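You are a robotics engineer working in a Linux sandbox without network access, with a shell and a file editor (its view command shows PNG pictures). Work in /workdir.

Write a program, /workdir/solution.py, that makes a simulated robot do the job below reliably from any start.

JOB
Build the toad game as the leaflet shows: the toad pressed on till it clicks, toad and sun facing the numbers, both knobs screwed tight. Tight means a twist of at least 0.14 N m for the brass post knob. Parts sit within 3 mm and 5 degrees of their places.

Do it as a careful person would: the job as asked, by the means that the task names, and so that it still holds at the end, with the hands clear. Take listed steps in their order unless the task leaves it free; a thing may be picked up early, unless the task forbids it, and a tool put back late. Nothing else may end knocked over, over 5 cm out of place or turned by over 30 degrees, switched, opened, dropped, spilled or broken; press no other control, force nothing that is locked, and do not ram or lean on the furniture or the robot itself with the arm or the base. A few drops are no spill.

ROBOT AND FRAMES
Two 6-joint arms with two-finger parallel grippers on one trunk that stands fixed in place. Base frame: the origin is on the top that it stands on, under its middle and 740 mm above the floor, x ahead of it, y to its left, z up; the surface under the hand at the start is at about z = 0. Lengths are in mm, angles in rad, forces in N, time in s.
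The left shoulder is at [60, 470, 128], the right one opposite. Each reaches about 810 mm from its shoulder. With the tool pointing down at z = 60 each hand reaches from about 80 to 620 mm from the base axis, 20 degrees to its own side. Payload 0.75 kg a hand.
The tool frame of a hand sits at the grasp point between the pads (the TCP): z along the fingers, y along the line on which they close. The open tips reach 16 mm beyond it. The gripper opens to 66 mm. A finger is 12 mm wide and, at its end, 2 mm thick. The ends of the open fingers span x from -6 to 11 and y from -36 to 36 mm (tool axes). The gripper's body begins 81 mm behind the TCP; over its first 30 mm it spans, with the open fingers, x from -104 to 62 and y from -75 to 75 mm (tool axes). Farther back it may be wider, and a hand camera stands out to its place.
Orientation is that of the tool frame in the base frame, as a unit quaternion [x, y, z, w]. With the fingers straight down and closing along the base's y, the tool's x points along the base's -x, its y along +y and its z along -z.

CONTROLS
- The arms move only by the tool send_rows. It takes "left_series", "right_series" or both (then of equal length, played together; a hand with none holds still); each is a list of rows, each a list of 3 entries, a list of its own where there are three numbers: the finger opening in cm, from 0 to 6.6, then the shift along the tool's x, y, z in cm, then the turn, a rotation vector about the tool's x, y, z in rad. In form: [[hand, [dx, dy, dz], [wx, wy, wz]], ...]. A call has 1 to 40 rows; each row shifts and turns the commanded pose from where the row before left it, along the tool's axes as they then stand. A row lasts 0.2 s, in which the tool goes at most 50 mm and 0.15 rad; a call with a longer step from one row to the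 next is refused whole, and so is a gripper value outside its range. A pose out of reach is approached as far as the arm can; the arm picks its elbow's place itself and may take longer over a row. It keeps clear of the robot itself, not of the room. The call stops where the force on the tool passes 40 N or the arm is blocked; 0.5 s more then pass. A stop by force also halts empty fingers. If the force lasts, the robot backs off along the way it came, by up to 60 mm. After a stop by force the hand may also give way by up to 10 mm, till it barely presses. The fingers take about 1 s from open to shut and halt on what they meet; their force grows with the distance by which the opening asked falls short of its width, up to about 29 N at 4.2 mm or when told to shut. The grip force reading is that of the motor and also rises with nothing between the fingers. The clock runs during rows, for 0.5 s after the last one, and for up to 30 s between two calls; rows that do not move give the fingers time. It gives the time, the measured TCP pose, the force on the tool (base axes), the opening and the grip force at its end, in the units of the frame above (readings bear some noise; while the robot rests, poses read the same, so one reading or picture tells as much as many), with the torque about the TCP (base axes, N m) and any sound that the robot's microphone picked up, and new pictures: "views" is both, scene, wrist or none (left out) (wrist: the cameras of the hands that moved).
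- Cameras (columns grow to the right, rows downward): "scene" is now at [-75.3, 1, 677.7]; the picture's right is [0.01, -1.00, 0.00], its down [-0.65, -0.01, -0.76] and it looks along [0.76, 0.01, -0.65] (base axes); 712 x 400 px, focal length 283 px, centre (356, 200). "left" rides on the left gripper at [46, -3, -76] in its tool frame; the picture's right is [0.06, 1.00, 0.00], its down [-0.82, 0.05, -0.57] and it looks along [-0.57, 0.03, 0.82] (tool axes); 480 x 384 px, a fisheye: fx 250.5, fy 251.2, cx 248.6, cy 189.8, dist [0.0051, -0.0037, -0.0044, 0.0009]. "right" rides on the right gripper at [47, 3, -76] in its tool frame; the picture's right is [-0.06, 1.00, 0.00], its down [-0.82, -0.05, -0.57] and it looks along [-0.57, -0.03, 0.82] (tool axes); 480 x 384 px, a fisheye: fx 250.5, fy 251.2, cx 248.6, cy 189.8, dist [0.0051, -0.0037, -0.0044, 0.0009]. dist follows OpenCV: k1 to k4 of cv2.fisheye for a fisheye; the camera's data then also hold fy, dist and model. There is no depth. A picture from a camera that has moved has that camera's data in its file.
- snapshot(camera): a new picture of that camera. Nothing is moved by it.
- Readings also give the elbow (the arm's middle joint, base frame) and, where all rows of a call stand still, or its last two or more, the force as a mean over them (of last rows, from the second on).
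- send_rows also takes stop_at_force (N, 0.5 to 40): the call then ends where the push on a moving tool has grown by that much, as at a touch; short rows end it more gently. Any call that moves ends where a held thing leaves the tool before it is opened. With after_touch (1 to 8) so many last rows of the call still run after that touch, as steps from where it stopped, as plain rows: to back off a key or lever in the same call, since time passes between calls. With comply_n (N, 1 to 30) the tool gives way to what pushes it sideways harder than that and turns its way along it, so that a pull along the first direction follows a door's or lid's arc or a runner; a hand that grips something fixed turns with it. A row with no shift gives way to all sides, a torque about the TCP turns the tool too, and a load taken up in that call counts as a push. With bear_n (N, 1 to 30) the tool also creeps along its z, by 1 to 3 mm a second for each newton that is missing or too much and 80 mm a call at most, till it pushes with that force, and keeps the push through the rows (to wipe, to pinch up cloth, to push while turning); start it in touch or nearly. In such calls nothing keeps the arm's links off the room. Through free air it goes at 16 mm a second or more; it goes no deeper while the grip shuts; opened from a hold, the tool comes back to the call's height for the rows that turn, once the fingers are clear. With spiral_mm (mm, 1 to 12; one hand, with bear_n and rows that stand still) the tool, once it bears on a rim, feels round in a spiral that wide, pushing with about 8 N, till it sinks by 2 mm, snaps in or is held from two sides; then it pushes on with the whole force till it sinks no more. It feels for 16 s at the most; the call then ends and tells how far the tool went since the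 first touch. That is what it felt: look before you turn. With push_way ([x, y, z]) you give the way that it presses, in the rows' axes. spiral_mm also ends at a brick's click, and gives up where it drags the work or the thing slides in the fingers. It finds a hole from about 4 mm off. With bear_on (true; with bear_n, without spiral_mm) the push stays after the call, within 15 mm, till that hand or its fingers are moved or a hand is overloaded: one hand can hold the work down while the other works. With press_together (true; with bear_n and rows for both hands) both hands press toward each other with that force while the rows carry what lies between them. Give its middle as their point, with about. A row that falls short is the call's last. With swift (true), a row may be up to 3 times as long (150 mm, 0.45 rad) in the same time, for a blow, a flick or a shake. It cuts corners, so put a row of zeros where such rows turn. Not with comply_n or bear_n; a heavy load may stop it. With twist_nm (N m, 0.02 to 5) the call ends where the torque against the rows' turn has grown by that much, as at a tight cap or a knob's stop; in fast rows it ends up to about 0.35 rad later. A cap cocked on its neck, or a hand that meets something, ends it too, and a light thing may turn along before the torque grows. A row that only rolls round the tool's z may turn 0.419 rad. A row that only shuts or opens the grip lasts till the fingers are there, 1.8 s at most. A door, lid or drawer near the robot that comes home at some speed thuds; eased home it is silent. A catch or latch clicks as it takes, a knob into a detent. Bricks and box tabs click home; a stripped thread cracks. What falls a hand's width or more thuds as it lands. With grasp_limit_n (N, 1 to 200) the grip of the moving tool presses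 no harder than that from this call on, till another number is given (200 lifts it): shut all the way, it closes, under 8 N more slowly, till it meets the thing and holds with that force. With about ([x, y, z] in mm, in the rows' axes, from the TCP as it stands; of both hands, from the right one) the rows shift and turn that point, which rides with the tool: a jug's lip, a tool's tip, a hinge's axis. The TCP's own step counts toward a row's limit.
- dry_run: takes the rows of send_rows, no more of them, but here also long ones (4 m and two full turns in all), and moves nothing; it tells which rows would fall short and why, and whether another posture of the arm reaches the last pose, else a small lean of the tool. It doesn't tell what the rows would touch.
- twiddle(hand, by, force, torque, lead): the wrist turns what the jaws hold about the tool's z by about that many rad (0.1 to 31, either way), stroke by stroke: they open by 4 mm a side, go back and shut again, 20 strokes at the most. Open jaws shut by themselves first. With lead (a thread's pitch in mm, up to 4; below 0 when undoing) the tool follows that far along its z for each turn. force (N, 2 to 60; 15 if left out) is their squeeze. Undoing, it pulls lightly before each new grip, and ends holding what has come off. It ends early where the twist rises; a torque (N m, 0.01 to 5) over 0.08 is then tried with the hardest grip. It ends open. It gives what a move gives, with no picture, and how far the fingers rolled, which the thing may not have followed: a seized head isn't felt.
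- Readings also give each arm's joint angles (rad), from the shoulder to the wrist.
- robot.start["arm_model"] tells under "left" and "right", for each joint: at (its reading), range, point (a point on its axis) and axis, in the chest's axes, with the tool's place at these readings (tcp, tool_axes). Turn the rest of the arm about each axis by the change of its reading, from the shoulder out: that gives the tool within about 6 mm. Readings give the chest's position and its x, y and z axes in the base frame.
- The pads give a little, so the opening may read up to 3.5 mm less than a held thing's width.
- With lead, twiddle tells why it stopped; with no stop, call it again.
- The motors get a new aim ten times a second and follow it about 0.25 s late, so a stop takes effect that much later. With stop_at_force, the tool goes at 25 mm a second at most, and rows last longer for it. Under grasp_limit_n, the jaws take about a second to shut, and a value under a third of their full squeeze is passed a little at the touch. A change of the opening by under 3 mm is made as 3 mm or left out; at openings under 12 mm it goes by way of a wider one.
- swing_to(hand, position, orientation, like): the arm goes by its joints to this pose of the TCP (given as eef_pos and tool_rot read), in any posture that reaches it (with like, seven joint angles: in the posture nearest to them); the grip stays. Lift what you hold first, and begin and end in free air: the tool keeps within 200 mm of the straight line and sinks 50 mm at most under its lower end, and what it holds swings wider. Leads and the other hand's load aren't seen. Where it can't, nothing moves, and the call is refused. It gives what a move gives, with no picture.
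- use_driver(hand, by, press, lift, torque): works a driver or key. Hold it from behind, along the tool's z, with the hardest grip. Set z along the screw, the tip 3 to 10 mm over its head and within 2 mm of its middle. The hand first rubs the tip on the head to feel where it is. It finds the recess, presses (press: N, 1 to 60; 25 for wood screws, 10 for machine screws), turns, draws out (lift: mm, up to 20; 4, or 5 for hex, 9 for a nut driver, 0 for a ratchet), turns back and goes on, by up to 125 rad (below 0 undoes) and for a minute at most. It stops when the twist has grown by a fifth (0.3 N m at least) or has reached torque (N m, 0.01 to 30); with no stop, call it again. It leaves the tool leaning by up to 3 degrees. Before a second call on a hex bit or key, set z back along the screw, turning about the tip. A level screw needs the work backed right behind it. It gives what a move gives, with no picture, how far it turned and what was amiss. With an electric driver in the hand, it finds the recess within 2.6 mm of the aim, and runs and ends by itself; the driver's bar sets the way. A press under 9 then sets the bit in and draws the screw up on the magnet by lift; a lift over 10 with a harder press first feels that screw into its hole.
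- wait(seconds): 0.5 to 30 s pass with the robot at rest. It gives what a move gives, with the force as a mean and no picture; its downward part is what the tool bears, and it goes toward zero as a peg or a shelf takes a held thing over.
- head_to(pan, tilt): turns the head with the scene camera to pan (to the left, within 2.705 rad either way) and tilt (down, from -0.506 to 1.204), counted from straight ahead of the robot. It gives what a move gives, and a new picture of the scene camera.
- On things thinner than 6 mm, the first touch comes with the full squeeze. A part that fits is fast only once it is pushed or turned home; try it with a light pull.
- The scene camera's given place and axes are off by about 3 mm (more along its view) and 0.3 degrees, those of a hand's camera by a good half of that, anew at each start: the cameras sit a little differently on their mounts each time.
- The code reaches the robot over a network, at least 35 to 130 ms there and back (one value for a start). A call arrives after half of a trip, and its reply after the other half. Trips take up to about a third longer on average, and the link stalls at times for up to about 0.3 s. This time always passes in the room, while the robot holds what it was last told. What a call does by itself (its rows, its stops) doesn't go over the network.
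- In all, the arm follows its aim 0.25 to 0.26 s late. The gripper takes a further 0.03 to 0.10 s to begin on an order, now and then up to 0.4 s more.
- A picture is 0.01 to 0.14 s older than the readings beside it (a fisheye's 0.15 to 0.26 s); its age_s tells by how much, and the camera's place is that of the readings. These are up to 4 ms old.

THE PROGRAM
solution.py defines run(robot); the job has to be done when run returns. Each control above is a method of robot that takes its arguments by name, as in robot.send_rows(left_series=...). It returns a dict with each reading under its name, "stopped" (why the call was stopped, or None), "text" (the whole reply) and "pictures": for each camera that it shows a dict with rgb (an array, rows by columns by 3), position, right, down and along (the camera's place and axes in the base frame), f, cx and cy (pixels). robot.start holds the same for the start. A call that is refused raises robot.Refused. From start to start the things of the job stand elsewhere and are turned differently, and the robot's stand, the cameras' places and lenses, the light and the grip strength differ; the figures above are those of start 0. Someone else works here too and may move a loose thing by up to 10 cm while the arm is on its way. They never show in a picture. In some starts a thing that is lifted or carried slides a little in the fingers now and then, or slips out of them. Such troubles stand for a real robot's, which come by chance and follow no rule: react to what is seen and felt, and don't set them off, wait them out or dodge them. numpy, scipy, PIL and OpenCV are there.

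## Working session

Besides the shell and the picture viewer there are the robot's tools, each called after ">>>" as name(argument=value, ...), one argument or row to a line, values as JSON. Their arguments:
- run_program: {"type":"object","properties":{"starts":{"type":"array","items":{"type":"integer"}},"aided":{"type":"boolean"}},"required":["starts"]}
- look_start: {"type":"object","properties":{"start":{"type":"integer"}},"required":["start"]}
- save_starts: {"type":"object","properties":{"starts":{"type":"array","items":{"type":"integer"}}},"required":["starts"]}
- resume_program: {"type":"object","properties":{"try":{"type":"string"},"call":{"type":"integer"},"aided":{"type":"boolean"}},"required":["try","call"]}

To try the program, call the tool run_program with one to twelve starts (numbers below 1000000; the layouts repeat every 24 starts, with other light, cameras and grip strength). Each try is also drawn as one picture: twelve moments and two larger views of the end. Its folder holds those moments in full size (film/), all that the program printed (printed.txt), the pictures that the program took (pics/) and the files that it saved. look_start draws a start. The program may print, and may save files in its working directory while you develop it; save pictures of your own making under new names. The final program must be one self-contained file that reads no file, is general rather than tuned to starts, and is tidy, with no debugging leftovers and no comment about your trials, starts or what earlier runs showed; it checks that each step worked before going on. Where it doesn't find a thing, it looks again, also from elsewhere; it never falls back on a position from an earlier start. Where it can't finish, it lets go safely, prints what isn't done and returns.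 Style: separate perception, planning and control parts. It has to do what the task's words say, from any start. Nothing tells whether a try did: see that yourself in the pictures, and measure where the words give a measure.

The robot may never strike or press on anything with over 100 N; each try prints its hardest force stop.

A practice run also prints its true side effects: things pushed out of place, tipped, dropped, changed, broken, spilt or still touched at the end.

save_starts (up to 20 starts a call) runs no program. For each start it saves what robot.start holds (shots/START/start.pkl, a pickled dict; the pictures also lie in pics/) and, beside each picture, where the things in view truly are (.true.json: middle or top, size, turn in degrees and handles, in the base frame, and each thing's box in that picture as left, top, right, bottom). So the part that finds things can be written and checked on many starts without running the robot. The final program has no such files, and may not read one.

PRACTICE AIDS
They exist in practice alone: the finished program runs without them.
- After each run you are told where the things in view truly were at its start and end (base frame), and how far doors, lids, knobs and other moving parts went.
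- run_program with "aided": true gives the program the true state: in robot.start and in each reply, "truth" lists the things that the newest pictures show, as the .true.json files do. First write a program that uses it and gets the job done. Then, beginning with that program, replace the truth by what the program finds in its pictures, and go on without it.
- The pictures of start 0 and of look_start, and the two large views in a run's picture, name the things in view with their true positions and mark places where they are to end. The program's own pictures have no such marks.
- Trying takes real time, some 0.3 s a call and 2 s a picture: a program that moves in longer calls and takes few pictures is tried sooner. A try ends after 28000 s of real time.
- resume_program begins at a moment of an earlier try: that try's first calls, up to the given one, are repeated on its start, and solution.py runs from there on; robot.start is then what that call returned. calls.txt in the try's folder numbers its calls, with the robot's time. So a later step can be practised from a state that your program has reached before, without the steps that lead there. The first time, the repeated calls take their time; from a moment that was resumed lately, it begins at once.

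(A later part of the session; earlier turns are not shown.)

```bash
cd /workdir; wc -l src/*; ls tools; free -m
```

```text
   300 src/a_geometry.py
   206 src/b_models.py
   390 src/c_vision.py
   352 src/d_scene.py
   149 src/e_kinematics.py
   234 src/f_planner.py
   245 src/g_routes.py
   313 src/h_station.py
   509 src/i_skills.py
   122 src/j_job.py
  2820 total
__pycache__
all.sh
build.py
crop.py
dev.py
ed.py
hook.py
kin.py
lg.sh
m1.py
m2.py
m3.py
m4.py
m5.py
m6.py
m7.py
m8.py
mc.py
mm.py
mont.py
mv.py
old_geometry.py
old_vision.py
plot.py
rp.py
sim.py
t1.py
t10.py
t11.py
t12.py
t13.py
t14.py
t15.py
t16.py
t17.py
t18.py
t19.py
t2.py
t20.py
t21.py
t22.py
t23.py
t24.py
t25.py
t26.py
t27.py
t28.py
t3.py
t30.py
t4.py
t5.py
t6.py
t7.py
t8.py
t9.py
tab.py
x_drag.py
x_err.py
x_fit.py
x_fric.py
x_full.py
x_k2.py
x_k3.py
x_knob.py
x_lag.py
x_model.py
x_near.py
x_r.py
x_survey.py
x_wig.py
               total        used        free      shared  buff/cache   available
Mem:            3984         383        3355          13         492        3600
Swap:              0           0           0
```

```bash
cd /workdir; cp -r src /tmp/src_bak11; cat src/f_planner.py
```

```text
def edge_information(view, item):
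    """What a view would tell of an item's pose: 6 x 6, for shifts and for turns times its radius."""
    index, extent = view.edges(item)
    shape = item.shape
    sight = shape.point[index] - apply(inv(item.T), view.T[:3, 3])
    across = unit(np.cross(shape.direction[index], sight))
    rows = np.c_[across, np.cross(shape.point[index] - shape.centre, across) / shape.radius]
    rows *= view.picture.focal[0] / np.linalg.norm(sight, axis=1)[:, None]
    return rows.T @ (rows * extent[:, None]) / 10


POST_OPENING, POST_RISE, BACK_OFF, LIFT = 44.0, 55.0, 50.0, 25.0
# How far a hand that holds a thing otherwise than planned may seem to reach into what it sets it on.
GRAZE = 2.5


def glide(A, B, swing=None, spacing=12.0):
    """Upright poses from A to B; the yaw changes by `swing`, or else the short way."""
    swing = wrap(yaw_of(B) - yaw_of(A)) if swing is None else swing
    count = math.ceil(max(norm(B[:2, 3] - A[:2, 3]), 170 * abs(swing)) / spacing) + 1
    poses = turn(EZ, yaw_of(A) + np.linspace(0, swing, count))
    poses[:, :2, 3] = np.linspace(A[:2, 3], B[:2, 3], count)
    return poses


def leading(flags):
    """How many of the flags along the last axis are true before the first false one."""
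    return np.cumprod(flags, axis=-1).sum(-1)


class Planner:
    """Chooses postures, paths and grasps for the arms among the things of the scene."""
    GAZE, PULL_COST = 17 * DEG, 3.0

    def __init__(self, scene, arms):
        self.scene, self.arms, self.random = scene, arms, np.random.default_rng(0)

    def other(self, arm):
        return self.arms[arm is self.arms[0]]

    def obstacles(self, arm=None, without=(), later=()):
        """What stands on the table; with an arm, also the other arm and its load, now and in later postures."""
        placed = [(thing.shape, thing.T) for thing in self.scene.things if not thing.held and thing not in without]
        if arm is None:
            return Obstacles(placed)
        other = self.other(arm)
        figure = other.figure(without)
        return Obstacles(placed, np.vstack([np.c_[figure.centres(q), figure.radii] for q in (other.posture, *later)]))

    def path(self, arm, goal):
        figure, obstacles = arm.figure(), self.obstacles(arm)
        return plan_path(figure, obstacles, arm.posture, goal) if obstacles.clearance(figure, goal)[0] > -2 else None

    def elbow_room(self, arm, poses):
        """The least free space between the arms when one has its tool at some poses."""
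        other, postures = self.other(arm), np.array([arm.posture_for(T) for T in poses])
        mine, theirs = arm.figure(), other.figure()
        return min(np.min(cdist(centres, theirs.centres(other.posture)) - theirs.radii - mine.radii[:, None]) for centres in mine.centres(postures))

    def rise(self, arm):
        """By how much a hand has to go straight up for what it holds to be clear."""
        heights, obstacles = span(LIFT, 85, 5), self.obstacles()
        load = apply(arm.load.T, shape_balls(arm.load.shape)[:, :3])
        gaps = obstacles.gaps(load + heights[:, None, None] * EZ, 0.0).min(1)
        return heights[np.argmax(np.minimum(gaps, 7))]

    def roll_room(self, arm, thing, opening):
        """How far a hand that is round a thing can turn back, and on, about its own axis."""
        angles = arm.linkage.signs[5] * np.outer((-1, 1), span(0.1, 5.6, 0.1)).ravel()
        postures = arm.posture_for(moved(arm.T, 12 * EZ)) + np.outer(angles, np.eye(6)[5])
        free = self.obstacles(arm, [thing]).clearance(Figure(arm.linkage, opening), postures) > 6
        return 0.1 * np.maximum(leading((free & (np.sign(angles) * postures[:, 5] < 2.65)).reshape(2, -1)), 1)

    def has_room(self, arm, T):
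        """Whether an arm gets to a pose without touching anything but with its load."""
        posture = arm.posture_for(T)
        within = np.all((posture > JOINT_LOW - 0.05) & (posture < JOINT_HIGH + 0.05))
        return within and self.obstacles().clearance(Figure(arm.linkage, arm.opening), posture)[0] > -2 * GRAZE

    def gazes(self, arm, target, distances, lowest_deg, later=()):
        """Postures, clear of everything, in which the hand's camera has a point in the open part of its picture."""
        cameras = combos(pose(position=target), turns(EZ, 24), turns(EY, 13, 90 + lowest_deg, 180), turns(EZ, 30),
                         slide(-EZ, distances), turn(EX, -self.GAZE))
        postures = arm.linkage.joints(cameras @ inv(arm.mount.T))
        postures = postures[np.isfinite(postures).all(1) & (np.abs(postures[:, 3]) < 1.5)]
        postures = postures[self.random.permutation(len(postures))[:500]]
        return postures[self.obstacles(arm, later=later).clearance(arm.figure(), postures) > 22]

    def viewpoint(self, arm, things, distances, lowest_deg, unlike=(), known=0.0, tries=30):
        """The posture from which the arm's camera tells most of some things, with a bonus for differing from others."""
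        postures = self.gazes(arm, np.mean([thing.middle for thing in things], axis=0), distances, lowest_deg)
        if not len(postures):
            return None
        costs = joint_distance(postures, arm.posture) / 500
        if len(unlike):
            costs = -np.min([np.linalg.norm(postures - q, axis=1) for q in unlike], axis=0) * 3
        order = np.argsort(costs[:4 * tries])[:tries]
        items = self.scene.things + self.other(arm).items()

        def gain(posture):
            view = View(arm.picture, [Link(arm.linkage.tool(posture)), arm.mount], items, arm.blind())
            return np.mean([np.linalg.slogdet(np.eye(6) + known + edge_information(view, thing))[1] for thing in things]) / 2

        return postures[max(order, key=lambda k: gain(postures[k]) - costs[k])]

    def watch_post(self, arm, thing, target, views, later=()):
        """The posture, on another side of a point than earlier views, from which the arm's camera adds most to them about a thing."""
        near = 85 + thing.shape.radius * 0.7
        choices = (self.gazes(arm, target, near + np.add(extra, (0, 30, 70)), 15, later) for extra in (0, 90, 180))
        postures = next((choice for choice in choices if len(choice) > 3), None)
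        if postures is None:
            return None
        sides = unit(apply(arm.linkage.tool(postures), [arm.mount.T[:3, 3]])[:, 0] - target)
        likeness = np.max([sides @ unit(view.T[:3, 3] - target) for view in views], axis=0)
        postures = postures[likeness <= max(math.cos(30 * DEG), np.sort(likeness)[:8].max())]
        postures = postures[np.argsort(joint_distance(postures[:150], arm.posture))[:50]]
        known = sum(edge_information(view, thing) for view in views)
        items = self.scene.things + self.other(arm).items()

        def gain(posture):
            view = View(arm.picture, [Link(arm.linkage.tool(posture)), arm.mount], items, arm.blind())
            blur = np.trace(np.linalg.inv(np.eye(6) + known + edge_information(view, thing)))
            return -math.log(blur) - joint_distance(posture, arm.posture) / 700

        return max(postures, key=gain)

    def outlook(self, arm, points):
        """The posture from which the arm's camera sees most of many points of the ground."""
        postures = self.gazes(arm, points.mean(0), (210, 260, 310), 50)[:24]
        items = self.scene.things + self.other(arm).items()

        def seen(posture):
            view = View(arm.picture, [Link(arm.linkage.tool(posture)), arm.mount], items, arm.blind())
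            return np.mean(view.shows_well(points)) - joint_distance(posture, arm.posture) / 8000

        return max(postures, key=seen, default=None)

    def press_post(self, toad):
        """The arm, and the tool's pose on the toad, with which the fingertips best press on its back."""
        tools = pinches(shift(z=44), (90, 270), (-30, -20, 20, 30)) @ shift(z=-7)
        tools, obstacles, options = tools[tools[:, 1, 2] < 0], self.obstacles(without=[toad]), []
        for arm in self.arms:
            postures = arm.linkage.joints(np.array([toad.T @ shift(z=height) @ tools for height in (0, 35)]))
            usable = np.isfinite(postures).all(axis=(0, 2)) & (obstacles.clearance(Figure(arm.linkage, 24), postures[0]) > 4)
            costs = strain(postures).max(0) + joint_distance(postures[0], arm.posture) / 200
            options += [(cost, arm, tool) for cost, tool in zip(costs[usable], tools[usable])]
        if not options:
            raise Trouble("no hand gets at the toad's back")
        return min(options, key=lambda option: option[0])[1:]

    def free_spot(self, arm):
        """A near spot of the bare table, with room all round, on which an arm can set its load down."""
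        shape, obstacles = arm.load.shape, self.obstacles(arm)
        laid = shape.laid(pose(arm.load.T[:3, :3])[None])[0]
        poses = combos(grid_poses(*TABLE, 25), flat(0, 0, yaw_of(laid)) if tilt_of(laid) < 10 * DEG else laid)
        postures = arm.linkage.joints(moved(poses, 12 * EZ) @ inv(arm.load.in_hand))
        room = obstacles.gaps(apply(poses, shape_balls(shape)[:, :3]), 0.0, table=-np.inf).min(1)
        merits = room + 5 * np.minimum(obstacles.clearance(arm.figure(), postures), 11) - joint_distance(postures, arm.posture) / 100 - strain(postures)
        return Spot(None, poses[np.argmax(np.nan_to_num(merits, nan=-np.inf))])

    def work_site(self):
        """Where the arms reach all of the cabinet: between the trays, its back to the robot, as near as there is room."""
        y = np.mean([tray.T[1, 3] for tray in self.scene.all("board tray", "deck tray")])
        poses = np.array([flat(x, y, math.pi / 2) for x in span(430, 470, 5)])
        return poses[np.argmax(np.r_[self.crowding(poses[:-1]) <= 12, True])]

    def crowding(self, poses):
        """For poses of the cabinet: how far it would push into the trays, and three times that for other things."""
        worst = np.zeros(len(poses))
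        for thing in self.scene.things:
            if thing.kind != "cabinet" and thing.carrier is None:
                tray = thing.kind in FURNITURE
                points = apply(thing.T, shape_balls(thing.shape)[:, :3] if thing.kind in SMALL else thing.shape.point[::3])
                points = points[(points[:, 2] < STUD_Z) & (np.abs(points[:, 1] - poses[0, 1, 3]) < 300)]
                if len(points):
                    inside = np.min(SHAPES["cabinet"].high[:2] - np.abs(apply(inv(poses), points)[..., :2]), axis=2).max(1)
                    worst += np.maximum(inside + 2, 0) if tray else 3 * np.maximum(inside + 8, 0)
        return worst

    def cabinet_tracks(self, goal):
        """Tracks along which the cabinet may slide to a goal: to a spot with room, round there, and on; by their cost."""
        start, options = self.scene.one("cabinet").T, []
        short = wrap(yaw_of(goal) - yaw_of(start))
        swings = (short, short - math.copysign(2 * math.pi, short))[:1 + (abs(short) > 140 * DEG)]
        for swing, spot in itertools.product(swings, [start, goal, *grid_poses((0, 120), (-45, 45), 15) @ goal]):
            first, last = (flat(*spot[:2, 3], yaw_of(T)) for T in (start, goal))
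            track = np.vstack([glide(start, first), glide(first, last, swing)[1:], glide(last, goal)[1:]])
            options.append((self.crowding(track[::2]).max() + 0.25 * len(track) + 0.03 * spot[0, 3], track))
        return sorted(options, key=lambda option: option[0])

    def post_grips(self, track):
        """Grips on two posts, one for each arm, with which the cabinet can go farthest along a track; and how far."""
        cabinet, choices = self.scene.one("cabinet"), []
        grips = pinches([shift(*post, POST_Z - 20) for post in POSTS], (0, 90, 180, 270), (0, 20, -20, 35, -35))
        carried = [thing for thing in self.scene.things if cabinet.link in thing.chain]
        others, own = self.obstacles(without=carried), Obstacles([(thing.shape, track[0] @ inv(cabinet.T) @ thing.T) for thing in carried])
        for arm in self.arms:
            figure, tools = Figure(arm.linkage, POST_OPENING), track[None] @ grips[:, None]
            postures, above = (arm.linkage.joints(moved(tools, height * EZ)) for height in (0, POST_RISE))
            steady = np.abs(np.diff(postures, axis=1, prepend=postures[:, :1])).max(2) < 0.35
            steady[:, 0] &= np.minimum(own.clearance(figure, postures[:, 0]), own.clearance(figure, above[:, 0])) > 3
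            counts = leading(steady & np.isfinite(above).all(2))
            counts = [leading(others.clearance(figure, q[:count]) > 6) for q, count in zip(postures, counts)]
            choices.append([(count, grip, figure.centres(q[:count]), figure.radii) for count, grip, q in zip(counts, grips, postures) if count > 1])
        best, most = (0, None), 0
        pairs = sorted(itertools.product(*choices), key=lambda pair: -min(pair[0][0], pair[1][0]))
        for (count_a, grip_a, balls_a, radii), (count_b, grip_b, balls_b, _) in pairs:
            lean = 0.5 * (grip_a[2, 2] + grip_b[2, 2] + 2) / (1 - math.cos(20 * DEG))
            if min(count_a, count_b) - lean > most and norm(grip_a[:2, 3] - grip_b[:2, 3]) > 100:
                count = leading([np.min(cdist(a, b) - radii - radii[:, None]) > 12 for a, b in zip(balls_a, balls_b)])
                if count - lean > most:
                    best, most = (count, (grip_a, grip_b)), count - lean
        return best

    def pulls_along(self, track):
        """The pulls, each a stretch and its grips, that take the cabinet along a track; None if it would get stuck."""
        count, grips = self.post_grips(track)
        if count == len(track):
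            return [(track, grips)]
        later = self.pulls_along(track[count - 1:]) if count > 3 else None
        return later and [(track[:count], grips), *later]

    def next_pull(self, goal):
        """The first pull on the cabinet's best way to a goal."""
        best, least = None, math.inf
        for cost, track in self.cabinet_tracks(goal):
            if cost + self.PULL_COST * (best is not None and len(best) - 1) > least:
                break
            pulls = self.pulls_along(track)
            if pulls and cost + self.PULL_COST * len(pulls) < least:
                best, least = pulls, cost + self.PULL_COST * len(pulls)
        if best is None:
            raise Trouble("there is no way to slide the cabinet to its place")
        return best[0]
```

```bash
cd /workdir; cat src/h_station.py src/j_job.py
```

```text
# =============================================================================
# CONTROL: the arms and cameras
# =============================================================================
class Arm:
    """One arm: its readings, what is believed of its true pose, and what it holds.

    The true pose follows from the read joint angles, their constant errors, and a drift that holds
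    near the posture in which it was last seen. Postures are true joint angles.
    """
    # In rad: for each 100 mm of the hand's lever about a joint, and the least friction.
    SAG, DRAG, FRICTION = 1e-3 * np.array([(0, 4.1, 2.0, 9.0, 4.0, 0), (0, 2.6, 2.0, 0, 0, 0), (2.6, 4.0, 3.0, 2.0, 2.2, 2.5)])
    DRIFT_MM, DRIFT_DEG, DRIFT_REACH, DRIFT_SHARED = 2.0, 0.5, 350.0, 45.0

    def __init__(self, side, start):
        self.side = side
        self.linkage = Linkage(np.add(start["chest position"], start["arm_model"][side]["point"][1]))
        self.errors = [Link(np.eye(4)) for _ in JOINT_AXES]
        self.picture, self.commanded, self.adrift = Picture(start["pictures"][side]), self.reported(start), True
        self.nominal_mount = inv(self.commanded) @ self.picture.reported
        self.mount, self.drift = Link(self.nominal_mount), Link(np.eye(4))
        self.bias, self.ways = np.zeros(6), np.zeros(6)
        self.read, self.drift_origin, self.anchor = np.zeros(6), np.zeros(6), (np.zeros(6), np.eye(4))
        self.asked, self.load, self.tare, self._blinds = OPEN, None, np.eye(4), {}
        self.note(start)
        self.sight_fingers()

    def sight_fingers(self):
        """Finds the camera's true place on the hand from the fingers' edges in its picture."""
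        fingers = Item(Shape(finger_solids(self.opening), 1.5), [])
        matches = fit([(View(self.picture, [self.mount], [fingers]), fingers)], {self.mount: (2.5, 0.2)}, (11, 8, 5.6, *COARSE_FIT))
        self.mount.set(self.mount.T if support(matches) > 0.55 else self.nominal_mount)

    def reported(self, reply):
        return pose(Rotation.from_quat(reply[self.side + "_tool_rot"]).as_matrix(), reply[self.side + "_eef_pos"])

    def note(self, reply):
        self.opening, self.force = reply[self.side + "_grip_width"], np.array(reply[self.side + "_force"])
        self.reading = self.reported(reply)
        self.twist = -self.reading[:3, 2] @ reply[self.side + "_ft_torque"]
        self.note_pose(self.reading @ self.tare)

    def note_picture(self, picture):
        """The camera's place is given more finely than the tool's, so later readings are counted from it."""
        self.tare = inv(self.reading) @ picture.reported @ inv(self.nominal_mount)
        self.note_pose(self.reading @ self.tare)

    def note_pose(self, T):
        read = self.linkage.joints(T, limited=False)
        if joint_distance(read, self.read) < 0.15:
            return
        drift, self.read = self.drift_at(read + self.offsets), read
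        if joint_distance(self.posture, self.drift_origin) > self.DRIFT_SHARED:
            self.drift, self.drift_origin = Link(drift), self.posture
        joints = [Link(length @ turn(axis, angle)) for length, axis, angle in zip(self.linkage.lengths, JOINT_AXES, self.linkage.signs * read)]
        self.chain = [*itertools.chain(*zip(joints, self.errors)), Link(shift(z=HAND)), self.drift]

    @property
    def offsets(self):
        return self.linkage.signs * [rotvec(link.T) @ axis for link, axis in zip(self.errors, JOINT_AXES)]

    @property
    def posture(self):
        return self.read + self.offsets

    @property
    def T(self):
        return chain_pose(self.chain)

    def _kept(self, posture):
        return math.exp(-(joint_distance(posture, self.anchor[0]) / self.DRIFT_REACH) ** 2)

    def drift_at(self, posture):
        if self.drift.covariance.any():
            self.anchor = (self.posture, self.drift.T)
        return blend(np.eye(4), self.anchor[1], self._kept(posture))

    @property
    def free(self):
        doubt = math.sqrt(1 - 0.85 * self._kept(self.posture) ** 2) if not self.drift.covariance.any() else 1.0
        return {self.drift: (self.DRIFT_MM * doubt, self.DRIFT_DEG * doubt)}

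    def posture_for(self, T):
        """The posture that brings the tool truly to a pose."""
        rough = self.linkage.joints(T, limited=False)
        return self.linkage.joints(T @ inv(self.drift_at(rough)), limited=False)

    def miss(self, T):
        """How far the pads are from where a pose of the tool has them; or the foot of a load, whose height counts less."""
        if self.load is None:
            return max(norm(apply(self.T, PAD) - apply(T, PAD)), 60 * gap_between(self.T, T)[1])
        marks = apply(self.load.in_hand, self.load.shape.marks)
        return np.abs((apply(self.T, marks) - apply(T, marks)) * (1, 1, 0.35)).max()

    def figure(self, without=()):
        opening = max(self.opening, self.asked)
        if self.load is None or self.load in without:
            return Figure(self.linkage, opening)
        return Figure(self.linkage, opening, self.load.shape, self.load.in_hand)

    def items(self):
        hand = hand_shape(2 * round(self.opening / 2))
        return [Item(UPPER_ARM_SHAPE, self.chain[:4]), Item(FOREARM_SHAPE, self.chain[:6]), Item(hand, self.chain)]

    def blind(self):
        """Where the fingers stand in the picture of the hand's camera."""
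        key = round(self.opening)
        if key not in self._blinds:
            fingers = Item(Shape(finger_solids(key), 8.0), [])
            depth = View(self.picture, [self.mount]).depth_map([fingers], step=2)
            self._blinds[key] = cv2.dilate(np.isfinite(depth).astype(np.uint8), np.ones((9, 9), np.uint8))
        return self._blinds[key]

    def lags(self, postures):
        """How far gravity draws each joint beyond its command, and how far friction holds it back."""
        frames = self.linkage.frames(postures)
        hand = frames[5][..., :3, 3] + 70 * frames[5][..., :3, 2]
        levers = self.linkage.signs * np.stack([np.sum(np.cross(EZ, hand - T[..., :3, 3]) * (T[..., :3, :3] @ axis), axis=-1)
                                                for T, axis in zip(frames, JOINT_AXES)], axis=-1) / 100
        return self.SAG * levers + self.bias, np.maximum(self.DRAG * np.abs(levers), self.FRICTION)

    @property
    def slack(self):
        """The joint angles to command so that the arm stays where it is without strain."""
        return self.read - self.lags(self.read)[0]

    def commands(self, postures):
        """The poses to command so that the joints, which lag by their friction, pass through these postures."""
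        lag = self.read - self.linkage.joints(self.commanded, limited=False)
        rest, self.ways, course = self.read, np.zeros(6), []
        for goal, sag, friction in zip(postures - self.offsets, *self.lags(postures)):
            moving = np.abs(goal - rest) * JOINT_WEIGHT > 0.15
            self.ways = np.where(moving, np.sign(goal - rest), self.ways)
            lag = np.where(moving, sag - self.ways * friction, lag)
            rest = np.where(moving, goal, rest)
            course.append(rest - lag)
        return self.linkage.tool(np.array(course))

    def learn(self, goal):
        """Corrects the joints' lags by how far a free move has missed its goal."""
        self.bias = self.bias + 0.25 * np.clip(self.posture - goal, -0.012, 0.012) * np.abs(self.ways)

    def unlearn(self):
        """Keeps only so much of that correction as holds in any posture."""
        self.bias = np.clip(self.bias, -0.006, 0.006)


def eased(effort):
    """The shares of a move that are done after each row, for a move that would take so many rows at full pace."""
    count = max(1, math.floor(effort))
    while True:
        k = np.arange(count)
        speeds = np.minimum(1, np.minimum(k + 1, count - k) / 3)
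        if speeds.sum() >= effort:
            return np.cumsum(speeds) / speeds.sum()
        count += 1


class Station:
    """The robot: it plays motions and takes views."""
    MM_PER_RAD, CALM_S, BLOCKED_MM = 290.0, 0.5, 4.0

    def __init__(self, robot, scene):
        self.robot, self.scene = robot, scene
        self.arms = [Arm(side, robot.start) for side in ("left", "right")]
        self.head, self.whites, self.swaying, self.sounds = Link(np.eye(4)), {}, False, ""

    def order(self, control, **arguments):
        """Calls a control of the robot and notes its readings."""
        try:
            reply = getattr(self.robot, control)(**arguments)
        except self.robot.Refused as refusal:
            raise Trouble(f"the robot refused {control}: {refusal}") from None
        self.swaying = True
        self.sounds += "".join(line for line in reply["text"].splitlines() if line.startswith("heard"))
        for arm in self.arms:
            arm.note(reply)
        return reply

    def check_loads(self):
        """Notices when the fingers have lost what they held."""
        for arm in self.arms:
            thing = arm.load
            if thing is not None and thing.held and thing.carrier.arm is arm and arm.opening < 0.4 * thing.carrier.width:
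                self.scene.forget(thing)
                arm.load = None
                raise Trouble(f"the {thing.kind} slipped out of the {arm.side} hand")

    def look(self, arm=None):
        """A view through a hand's camera, or through the scene camera."""
        camera = "scene" if arm is None else arm.side
        if self.swaying or any(other.load for other in self.arms):
            self.order("wait", seconds=self.CALM_S)
            self.swaying = False
            self.check_loads()
        picture = Picture(self.robot.snapshot(camera=camera)["pictures"][camera])
        if arm is not None:
            arm.note_picture(picture)
        items = [thing.as_now() for thing in self.scene.things]
        items += [item for other in self.arms if other is not arm for item in other.items()]
        if arm is None:
            view = View(picture, [Link(picture.reported), Link(self.head.T)], items)
            view.free = {view.chain[1]: (1.0, 0.1)}
        else:
            view = View(picture, arm.chain + [arm.mount], items, arm.blind(), arm.free)
            if not arm.drift.covariance.any():
                self.scene.align(view, arm.drift)
        picture.white = self.whites.get(camera, picture.white)
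        self.scene.balance(view)
        self.whites[camera] = picture.white
        return view

    def play(self, courses, **options):
        """Commands the arms through poses, one a row if they are near enough; returns why they stopped short, if they did."""
        def steps(arm, poses):
            return np.round([step_between(A, B) for A, B in zip([arm.commanded, *poses], poses)], 9)

        def rows_needed(step):
            return int(max(norm(step[:3]) / 49, norm(step[3:]) / (0.147 if step[:5].any() else 0.415))) + 1

        counts = np.max([[rows_needed(step) for step in steps(arm, course)] for arm, course in courses.items()], axis=0)
        series = {arm: steps(arm, [blend(A, B, (k + 1) / count) for A, B, count in zip([arm.commanded, *course], course, counts)
                                   for k in range(count)]) for arm, course in courses.items()}
        for first in range(0, counts.sum(), 40):
            rows = {arm.side + "_series": [[arm.asked / 10, (step[:3] / 10).tolist(), step[3:].tolist()] for step in rows[first:first + 40]]
                    for arm, rows in series.items()}
            reply = self.order("send_rows", **rows, **options)
            if reply["stopped"]:
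                break
        for arm, course in courses.items():
            arm.commanded, arm.adrift = (arm.reported(reply), True) if reply["stopped"] else (course[-1], arm.adrift)
        self.check_loads()
        return reply["stopped"]

    def roll(self, arm, angle, pace, **options):
        """Turns a hand about its own axis, at a pace in rad a row; returns why it stopped short, if it did."""
        angles = np.linspace(0, angle, math.ceil(abs(angle) / pace) + 1)[1:]
        return self.play({arm: arm.commanded @ turn(EZ, angles)}, **options)

    def swing(self, arm, T):
        """Commands an arm by its joints to a near pose, which it follows more exactly than a row."""
        like = np.insert(arm.linkage.joints(T, limited=False), 2, 0)
        reply = self.order("swing_to", hand=arm.side, position=T[:3, 3].tolist(), like=like.tolist(),
                           orientation=Rotation.from_matrix(T[:3, :3]).as_quat().tolist())
        arm.commanded, arm.adrift = (arm.reported(reply), True) if reply["stopped"] else (T, False)
        return reply["stopped"]

    def creep(self, courses):
        """Like play, but one pose after the other by the joints, as far as the robot allows that."""
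        for arm, course in courses.items():
            for T in course:
                try:
                    stopped = self.swing(arm, T)
                except Trouble:
                    stopped = self.play({arm: [T]})
                self.check_loads()
                if stopped:
                    return stopped
        return None

    def recentre(self, arm):
        """Makes the commanded pose known again, at one in which the arm stays without strain."""
        arm.adrift = False
        self.swing(arm, arm.linkage.tool(arm.slack))

    def follow(self, paths, pace=32.0, free=True, exact=False):
        """Moves the arms along closely spaced postures, at a pace in mm a row; returns why they stopped short."""
        efforts = []
        for arm, path in paths.items():
            tools = arm.linkage.tool(path)
            angles = Rotation.from_matrix((inv(tools[:-1]) @ tools[1:])[:, :3, :3]).magnitude()
            efforts += [np.linalg.norm(np.diff(tools[:, :3, 3], axis=0), axis=1), angles * self.MM_PER_RAD]
        marks = np.r_[0, np.cumsum(np.max(efforts, axis=0) + 1e-6)] / pace
        times = eased(marks[-1]) * marks[-1]
        courses = {arm: arm.commands(np.array([np.interp(times, marks, joint) for joint in path.T]).T) for arm, path in paths.items()}
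        stopped = self.creep(courses) if exact else self.play(courses)
        for arm, path in paths.items() if free and not stopped else ():
            arm.learn(path[-1])
        return stopped

    def line(self, arm, T):
        """Postures along which the tool goes straight from where it is to a pose."""
        distance, angle = gap_between(arm.T, T)
        start, goal = arm.linkage.tool(arm.posture), arm.linkage.tool(arm.posture_for(T))
        shares = np.linspace(0, 1, 2 + int(max(distance, angle * self.MM_PER_RAD) / 5))
        return arm.linkage.joints(np.array([blend(start, goal, share) for share in shares]), limited=False)

    def settle(self, arm, T, tolerance, tries):
        """Brings the tool straight to a pose, and corrects till it is there; returns by how much it misses."""
        for _ in range(tries):
            if arm.miss(T) < tolerance:
                break
            if self.follow({arm: self.line(arm, T)}, pace=16.0, exact=gap_between(arm.T, T)[0] < 7):
                raise Trouble(f"the {arm.side} hand met something")
        if arm.miss(T) > self.BLOCKED_MM:
            arm.unlearn()
        return arm.miss(T)

    def relax(self, arm):
        """Takes the strain off a hand that presses on something, without moving it."""
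        if arm.adrift:
            self.recentre(arm)
        else:
            self.play({arm: [arm.linkage.tool(arm.slack)]})

    def bear(self, arm, force, rows=10, **options):
        """Pushes straight down with a force."""
        self.play({arm: [arm.commanded] * rows}, bear_n=force, push_way=(-arm.T[2, :3]).tolist(), **options)
        arm.adrift = True

    def set_fingers(self, arms, opening):
        for arm in arms:
            arm.asked = opening
        self.play({arm: [arm.commanded] for arm in arms})
# =============================================================================
# THE JOB
# =============================================================================
class Job:
    """The leaflet's steps in their order, each tried again when something goes wrong."""
    ATTEMPTS = 8

    def __init__(self, station, planner):
        self.scene, self.station, self.planner = station.scene, station, planner
        self.scout, self.hauler, self.fitter, self.fastener = (skills(station, planner) for skills in (Scout, Hauler, Fitter, Fastener))
        self.parts, self.site, self.unfastened = [], None, None
        self.open_places = {step.kind: list(step.places) for step in STEPS}

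    def persist(self, action, *arguments):
        """Tries an action till it works; after each trouble the hands are taken clear first."""
        for attempt in range(self.ATTEMPTS):
            try:
                for arm in sorted(self.station.arms, key=lambda arm: arm.load is not None) if attempt else ():
                    self.fitter.withdraw(arm)
                return action(*arguments)
            except Trouble as trouble:
                print(f"Trouble: {trouble}.")
        raise Trouble("there were too many troubles with one step")

    def survey(self):
        self.parts = self.scout.survey()
        self.site = self.planner.work_site()

    def set_cabinet(self):
        self.scout.check_table()
        self.hauler.place_cabinet(self.site)

    def choose(self, step):
        """The part and the place of a step that are easiest to bring together now."""
        def cost(pair):
            spot = Spot(base, base.T @ pair[1])
            return 0.0 if spot.seats(pair[0]) else Router(self.planner, pair[0], spot.T, step.lips[0]).route().cost

        loose = [part for part in self.parts if part.kind == step.kind and not part.link.pinned]
        for part in loose:
            if part not in self.scene.things:
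                self.scout.find_again(part)
        base = self.scene.one(step.base)
        pairs = list(itertools.product([part for part in loose if part.held] or loose, self.open_places[step.kind]))
        return min(pairs, key=cost) if len(pairs) > 1 else pairs[0]

    def put_in(self, step):
        """Puts one more part of a step into its place, unless it has dropped in there, and lets go of it."""
        distance, angle = gap_between(self.scene.one("cabinet").T, self.site)
        if (distance > 25 or angle > 10 * DEG) and self.open_places["sun board"] and not any(arm.load for arm in self.station.arms):
            self.hauler.place_cabinet(self.site)
        part, place = self.choose(step)
        base, self.station.sounds = self.scene.one(step.base), ""
        spot = Spot(base, base.T @ place)
        if part.held or not spot.seats(part):
            spot = self.fitter.fetch(part, step, place)
            self.fitter.insert(part, spot, step.lips)
            if step.kind == "knob":
                self.fastener.start_knob(part, spot)
            else:
                self.fitter.let_go(part.carrier.arm, spot)
        if step.kind == "knob":
            self.fastener.thread(part, spot, spot.misses(part)[0, 2])
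        else:
            self.fitter.check_seat(part, spot)
        self.unfastened = part, spot, place

    def build_in(self, step):
        """Builds in one more part of a step; a part that is in its place already only has to be made fast."""
        self.scout.check_table()
        if self.unfastened is None or self.unfastened[0] not in self.scene.things:
            self.unfastened = None
            self.put_in(step)
        part, spot, place = self.unfastened
        if step.kind == "toad":
            self.fastener.press_toad(part)
        elif step.kind == "knob":
            self.fastener.screw(part, spot)
        self.open_places[step.kind] = [other for other in self.open_places[step.kind] if other is not place]
        self.unfastened = None

    def ferry(self, knob):
        """Takes a knob over the bare deck to the left arm's side, for later the boards stand in the way."""
        self.scout.check_table()
        if knob not in self.scene.things:
            self.scout.find_again(knob)
        self.fitter.fetch(knob, STEPS[-1], STEPS[-1].places[0], bearer=self.station.arms[0])
        self.fitter.rest(knob, self.planner.free_spot(knob.carrier.arm))

    def take_step(self, step):
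        if step.kind == "toad":
            knobs, shoulder = [part for part in self.parts if part.kind == "knob"], self.station.arms[1].linkage.shoulder
            self.persist(self.ferry, max(knobs, key=lambda knob: norm(knob.middle - shoulder)))
        while self.open_places[step.kind]:
            self.persist(self.build_in, step)

    def build(self):
        self.persist(self.survey)
        self.persist(self.set_cabinet)
        for step in STEPS:
            self.take_step(step)

    def clear_hands(self):
        """Sets down what is held, and takes both arms aside."""
        for arm in self.station.arms:
            self.fitter.withdraw(arm)
            if arm.load is not None:
                self.fitter.put_away(arm)
        for arm in self.station.arms:
            self.fitter.park(arm)


def run(robot):
    station = Station(robot, Scene())
    job = Job(station, Planner(station.scene, station.arms))
    for action in (job.build, functools.partial(job.persist, job.clear_hands)):
        try:
            action()
        except Trouble as trouble:
            print(f"Stopped: {trouble}.")
    undone = [f"{len(places)} x {kind}" for kind, places in job.open_places.items() if places]
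    print("Not done: " + ", ".join(undone) + "." if undone else "The toad game is built.")
```

```bash
cd /workdir; sed -n 1,270p src/i_skills.py
```

```text
# =============================================================================
# CONTROL: skills, which join planning, motion and looking
# =============================================================================
class Skills:
    """The moves that all skills build on."""

    def __init__(self, station, planner):
        self.station, self.planner, self.scene, self.arms = station, planner, station.scene, station.arms

    def travel(self, arm, goal, make_room=True):
        """Takes an arm to a posture by a free path; the other arm is parked if it is in the way."""
        if arm.adrift:
            self.station.recentre(arm)
        path = self.planner.path(arm, goal)
        if path is None and make_room:
            self.park(self.planner.other(arm))
            path = self.planner.path(arm, goal)
        if path is None:
            raise Trouble(f"the {arm.side} arm finds no free path")
        if joint_distance(arm.posture, goal) > 150:
            arm.unlearn()
        if self.station.follow({arm: np.vstack([joint_line(a, b) for a, b in zip(path, path[1:])])}):
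            raise Trouble(f"the {arm.side} arm was stopped on its way")

    def park(self, arm):
        rest = arm.linkage.joints(shift(300, arm.linkage.shoulder[1], 240) @ turn(EY, math.pi))
        if joint_distance(rest, arm.posture) > 30:
            self.travel(arm, rest, make_room=False)

    def make_room(self, arm, poses, gap):
        """Parks the other arm if it is empty and nearer than a gap to where this one is to go."""
        other = self.planner.other(arm)
        if other.load is None and self.planner.elbow_room(arm, poses) < gap:
            self.park(other)

    def approach(self, arm, T, *later):
        """Takes a hand to a pose from which it will go straight on to later ones."""
        self.make_room(arm, later, 16)
        self.travel(arm, arm.posture_for(T))

    def glide_to(self, arm, T, pace=16.0):
        self.make_room(arm, [T], min(5, self.planner.elbow_room(arm, [arm.T]) - 1))
        if self.station.follow({arm: self.station.line(arm, T)}, pace):
            raise Trouble(f"the {arm.side} hand met something")

    def open_wide(self, arm):
        """Takes the fingers of an empty hand out of its camera's way."""
        if arm.load is None and arm.asked < OPEN and self.planner.obstacles(arm).clearance(Figure(arm.linkage, OPEN), arm.posture)[0] > 4:
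            self.station.set_fingers([arm], OPEN)

    def look_at(self, arm, thing, target, views, later=()):
        """Adds a view of a thing, from a new side of a point, to earlier ones, if the arm gets there."""
        self.open_wide(arm)
        posture = self.planner.watch_post(arm, thing, target, views, later)
        if posture is not None:
            self.travel(arm, posture, make_room=not thing.held)
            views.append(self.station.look(arm))
            self.scene.refine(views, COARSE_FIT)

    def let_go(self, arm, spot=None):
        """Opens a hand and draws it back; its load stays on a spot, or with the other hand."""
        thing, arm.load = arm.load, None
        if spot is not None:
            thing.pass_to(spot.base, LEANING)
        self.station.relax(arm)
        self.station.set_fingers([arm], min(max(arm.asked, arm.opening + 14 * (arm.asked == 0)), OPEN))
        self.glide_to(arm, arm.T @ shift(z=-BACK_OFF))

    def withdraw(self, arm):
        """Takes a hand out from among the things, after something has gone wrong."""
        if arm.load is not None:
            self.station.relax(arm)
            if self.planner.obstacles().clearance(arm.figure(), arm.posture)[0] < 8:
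                self.glide_to(arm, moved(arm.T, self.planner.rise(arm) * EZ), pace=8.0)
        elif arm.asked == 0 or self.planner.obstacles(arm).clearance(arm.figure(), arm.posture)[0] < 12:
            self.let_go(arm)


class Scout(Skills):
    """Finds the things."""
    HEAD_TILT = 0.93

    def survey(self):
        """Finds the large things, learns the robot's own errors from them, and looks for the small ones; returns all parts."""
        views = self.calibrate(self.overview())
        parts = self.scene.all("deck", *RACKS)
        for kinds in (("toad", "wheel", "knob", "knob"), ("bridge", "bridge")):
            area, things = HAUNTS[kinds[0]], [Thing(kind) for kind in kinds]
            near = [view for view in views if view.shows_well(self.scene.spots(*area, 20)).mean() > 0.2]
            for thing in self.seek(things, area, near):
                thing.put(shift(*np.mean(area, axis=1)))
            parts += things
        return parts

    def overview(self):
        """Finds the large things in a view of the scene camera; if that fails, with the arms aside and the head turned otherwise."""
        for pan, tilt in ((0.0, 0.0), (0.0, -0.08), (0.12, 0.05), (-0.12, 0.05)):
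            self.station.order("head_to", pan=pan, tilt=self.HEAD_TILT + tilt)
            view = self.station.look()
            try:
                self.scene.find_large_things(view)
                return view
            except Trouble as trouble:
                print(f"Trouble: {trouble}.")
            for arm in self.arms:
                self.travel(arm, arm.linkage.joints(shift(250, arm.linkage.shoulder[1], 340) @ turn(EY, math.pi)))
        raise Trouble("the large things were not found")

    def calibrate(self, overview):
        """Finds the errors of the joint readings and of the cameras' places from views of the large things."""
        views, cabinet = [overview], self.scene.one("cabinet")
        loose = {thing.link: FLAT for thing in self.scene.all(*FURNITURE)}
        loose[overview.chain[1]] = (4.0, 0.4)
        for arm, tray in zip(self.arms, self.scene.all("board tray") + self.scene.all("deck")):
            loose.update({link: (1e-3, 3 * axis + 1e-4) for link, axis in zip(arm.errors, JOINT_AXES)})
            loose[arm.mount] = (0.45, 0.2)
            visited = []
            for landmark in (cabinet, cabinet, cabinet, tray, tray):
                visited.append(self.planner.viewpoint(arm, [landmark], (250, 300), 48, unlike=visited, tries=12))
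                self.travel(arm, visited[-1])
                view = self.station.look(arm)
                view.free = {arm.drift: (arm.DRIFT_MM, arm.DRIFT_DEG)}
                arm.drift.set(np.eye(4))
                if self.scene.orient(view, landmark, arm.drift, 9 if len(visited) < 4 else 5) > 0.6:
                    views.append(view)
                    if landmark is cabinet:
                        self.scene.locate(cabinet, views[1:], combos(cabinet.T, turns(EZ, 180)), SETTLED, keep=2)
                    self.scene.refine(views, COARSE_FIT[2:], loose)
            if sum(arm.mount in view.chain for view in views) < 3:
                raise Trouble(f"the {arm.side} hand's camera does not show the things as expected")
        self.station.head.set(overview.chain[1].T)
        return views

    def seek(self, things, area, views=(), fallen=False, looks=4):
        """Looks over an area, from more and more places, till some things are found; returns those that are not."""
        views, missing, unseen = list(views), list(things), self.scene.spots(*area, 20)
        for _ in range(looks):
            for view in views:
                unseen = unseen[~view.shows_well(unseen)]
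            unseen = unseen if len(unseen) > 5 else self.scene.spots(*area, 20)
            arm = self.arms[int(unseen[:, 1].mean() < 0)]
            posture = self.planner.outlook(arm, unseen)
            if posture is None or not missing:
                break
            self.open_wide(arm)
            self.travel(arm, posture)
            views.append(self.station.look(arm))
            self.scene.refine(views[-1:], COARSE_FIT)
            missing = [thing for thing in missing if not self.discover(thing, area, views, fallen)]
        return missing

    def discover(self, thing, area, views, fallen):
        """Searches views for a thing; one that may lie anyhow has to show in a close view too."""
        found = self.scene.search(thing, views, self.scene.spots(*area, 5), fallen)
        if found and fallen:
            try:
                self.look_at(self.arms[int(thing.middle[1] < 0)], thing, thing.middle, views)
            finally:
                self.scene.forget(thing)
            found = self.scene.search(thing, views, self.scene.spots(*area, 5), fallen)
        return found

    def find_again(self, thing):
        """Looks for a lost thing round the place where it was last, and then all over the table."""
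        near = np.clip(thing.middle[:2, None] + (-130, 130), TABLE[:, :1], TABLE[:, 1:])
        tiles = itertools.product(*(zip(cuts, cuts[1:]) for cuts in (np.linspace(*TABLE[0], 3), np.linspace(*TABLE[1], 5))))
        areas = [near, *sorted(tiles, key=lambda tile: norm(np.mean(tile, axis=1) - thing.middle[:2]))]
        for k, area in enumerate(areas):
            if not self.seek([thing], area, [] if thing.kind in SMALL else [self.station.look()], True, 2 if k else 4):
                return
        raise Trouble(f"the {thing.kind} was not found")

    def check_table(self):
        """Makes sure that the large things stand where they are thought to, and finds those again that do not."""
        def doubtful(view):
            self.scene.refine([view], COARSE_FIT)
            return [thing for thing in self.scene.all(*FURNITURE, "leaflet") if self.scene.evidence([view], thing)[0] < 0.5]

        if doubtful(self.station.look()):
            for arm in self.arms:
                self.park(arm)
            view = self.station.look()
            for thing in doubtful(view):
                if not self.scene.find_near(thing, view) and thing.kind == "cabinet":
                    raise Trouble("the cabinet was lost from sight")


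class Hauler(Skills):
    """Slides the cabinet over the table."""

    def drag(self, track, grips):
        """Slides the cabinet along a track by two of its posts."""
        station, cabinet = self.station, self.scene.one("cabinet")
        hands = list(zip(self.arms, grips))
        station.set_fingers(self.arms, POST_OPENING)
        for arm, grip in hands:
            self.travel(arm, arm.posture_for(moved(cabinet.T @ grip, POST_RISE * EZ)))
        views = [station.look(arm) for arm in self.arms]
        self.scene.refine(views, COARSE_FIT)
        if self.scene.evidence(views, cabinet)[0] < 0.55:
            return
        for rise in (POST_RISE - 5, POST_RISE - 15, 0):
            goals = {arm: arm.posture_for(moved(cabinet.T @ grip, rise * EZ)) for arm, grip in hands}
            stopped = station.follow({arm: np.linspace(arm.posture, goal, 8) for arm, goal in goals.items()}, 12)
            if stopped or rise == 0 and any(gap_between(arm.linkage.tool(goal), arm.linkage.tool(arm.posture))[0] > 8 for arm, goal in goals.items()):
                raise Trouble("a hand met the cabinet")
        station.set_fingers(self.arms, 0)
        if all(17 < arm.opening < 30 for arm in self.arms):
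            holds = [inv(track[0]) @ arm.linkage.tool(arm.posture) for arm in self.arms]
            station.follow({arm: arm.linkage.joints(track @ hold, limited=False) for arm, hold in zip(self.arms, holds)}, 16, free=False)
            ends = [arm.linkage.tool(arm.posture) @ inv(hold) for arm, hold in zip(self.arms, holds)]
            middle = blend(*ends, 0.5)
            cabinet.put(flat(*middle[:2, 3], yaw_of(middle)))
        station.set_fingers(self.arms, POST_OPENING)
        station.follow({arm: np.linspace(arm.posture, arm.posture_for(moved(arm.T, POST_RISE * EZ)), 8) for arm in self.arms}, 16)

    def place_cabinet(self, goal):
        """Slides the cabinet to a pose, in as many pulls as that takes."""
        cabinet = self.scene.one("cabinet")
        for _ in range(7):
            distance, angle = gap_between(cabinet.T, goal)
            if distance < 9 and angle < 4 * DEG:
                return
            self.drag(*self.planner.next_pull(goal))
            view = self.station.look()
            if not self.scene.find_near(cabinet, view):
                raise Trouble("the cabinet was lost from sight")
            self.scene.refine([view], COARSE_FIT, {thing.link: FLAT for thing in self.scene.all(*FURNITURE)})
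        raise Trouble("the cabinet did not come to its place")


class Fitter(Skills):
    """Takes the parts and builds them in."""
    ASIDES = np.array([(0, 0, 0)] * 2 + [(side * x, side * y, 0) for x, y in ((0, 0.9), (0.9, 0.4), (0, 1.8), (1.8, -0.4)) for side in SIGNS])

    def check_sight(self, thing, views):
        """Fits a thing, and what is round it, to new views; it must show about where it is thought to be."""
        self.scene.refine(views, COARSE_FIT)
        edges = self.scene.evidence(views, thing)[0]
        if edges < 0.75 if thing.held else edges < 0.6 and thing.kind in SMALL:
            (self.scene.find_in_hand if thing.held else self.scene.find_close_by)(thing, views)
            self.scene.refine(views)
        edges, colours = self.scene.evidence(views, thing)
        return edges > 0.5 and edges + 0.5 * colours > 0.72

    def miss(self, thing, what):
        """The trouble with a thing that was not there to be taken; one that lies about counts as lost."""
        if not thing.held:
            self.scene.forget(thing)
        return Trouble(f"the {thing.kind} {what}")

    def take(self, thing, hold):
        """Closes a hand on a thing, looking at it twice on the way in."""
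        arm, grasp, station, views, planned = hold.arm, hold.grasp, self.station, [], Spot(None, thing.T)
        station.set_fingers([arm], grasp.gape)
        self.approach(arm, thing.T @ grasp.pose @ shift(z=-BACK_OFF), thing.T @ grasp.pose)
        for back in (22, 0):
            views.append(station.look(arm))
            if not self.check_sight(thing, views) or not self.scene.evidence(views[-1:], thing)[0] > 0.4:
                raise self.miss(thing, "is not where it was")
            if not thing.held and thing.kind in SMALL and np.abs(planned.misses(thing)[:, :2]).max() > 9:
                raise Trouble(f"the {thing.kind} lies otherwise than planned")
            miss = station.settle(arm, thing.T @ grasp.pose @ shift(z=-back), tolerance=1.5 if back else 0.8, tries=1 if back else 4)
        if miss > station.BLOCKED_MM:
            thing.failed_grasps.append(grasp.pose)
            raise Trouble(f"the hand did not get round the {thing.kind}")
        station.set_fingers([arm], 0)
        if not 0.7 * grasp.width - 1.2 < arm.opening < grasp.width + 7:
            thing.failed_grasps.append(grasp.pose)
            station.set_fingers([arm], max(grasp.gape, min(arm.opening + 8, OPEN)))
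```

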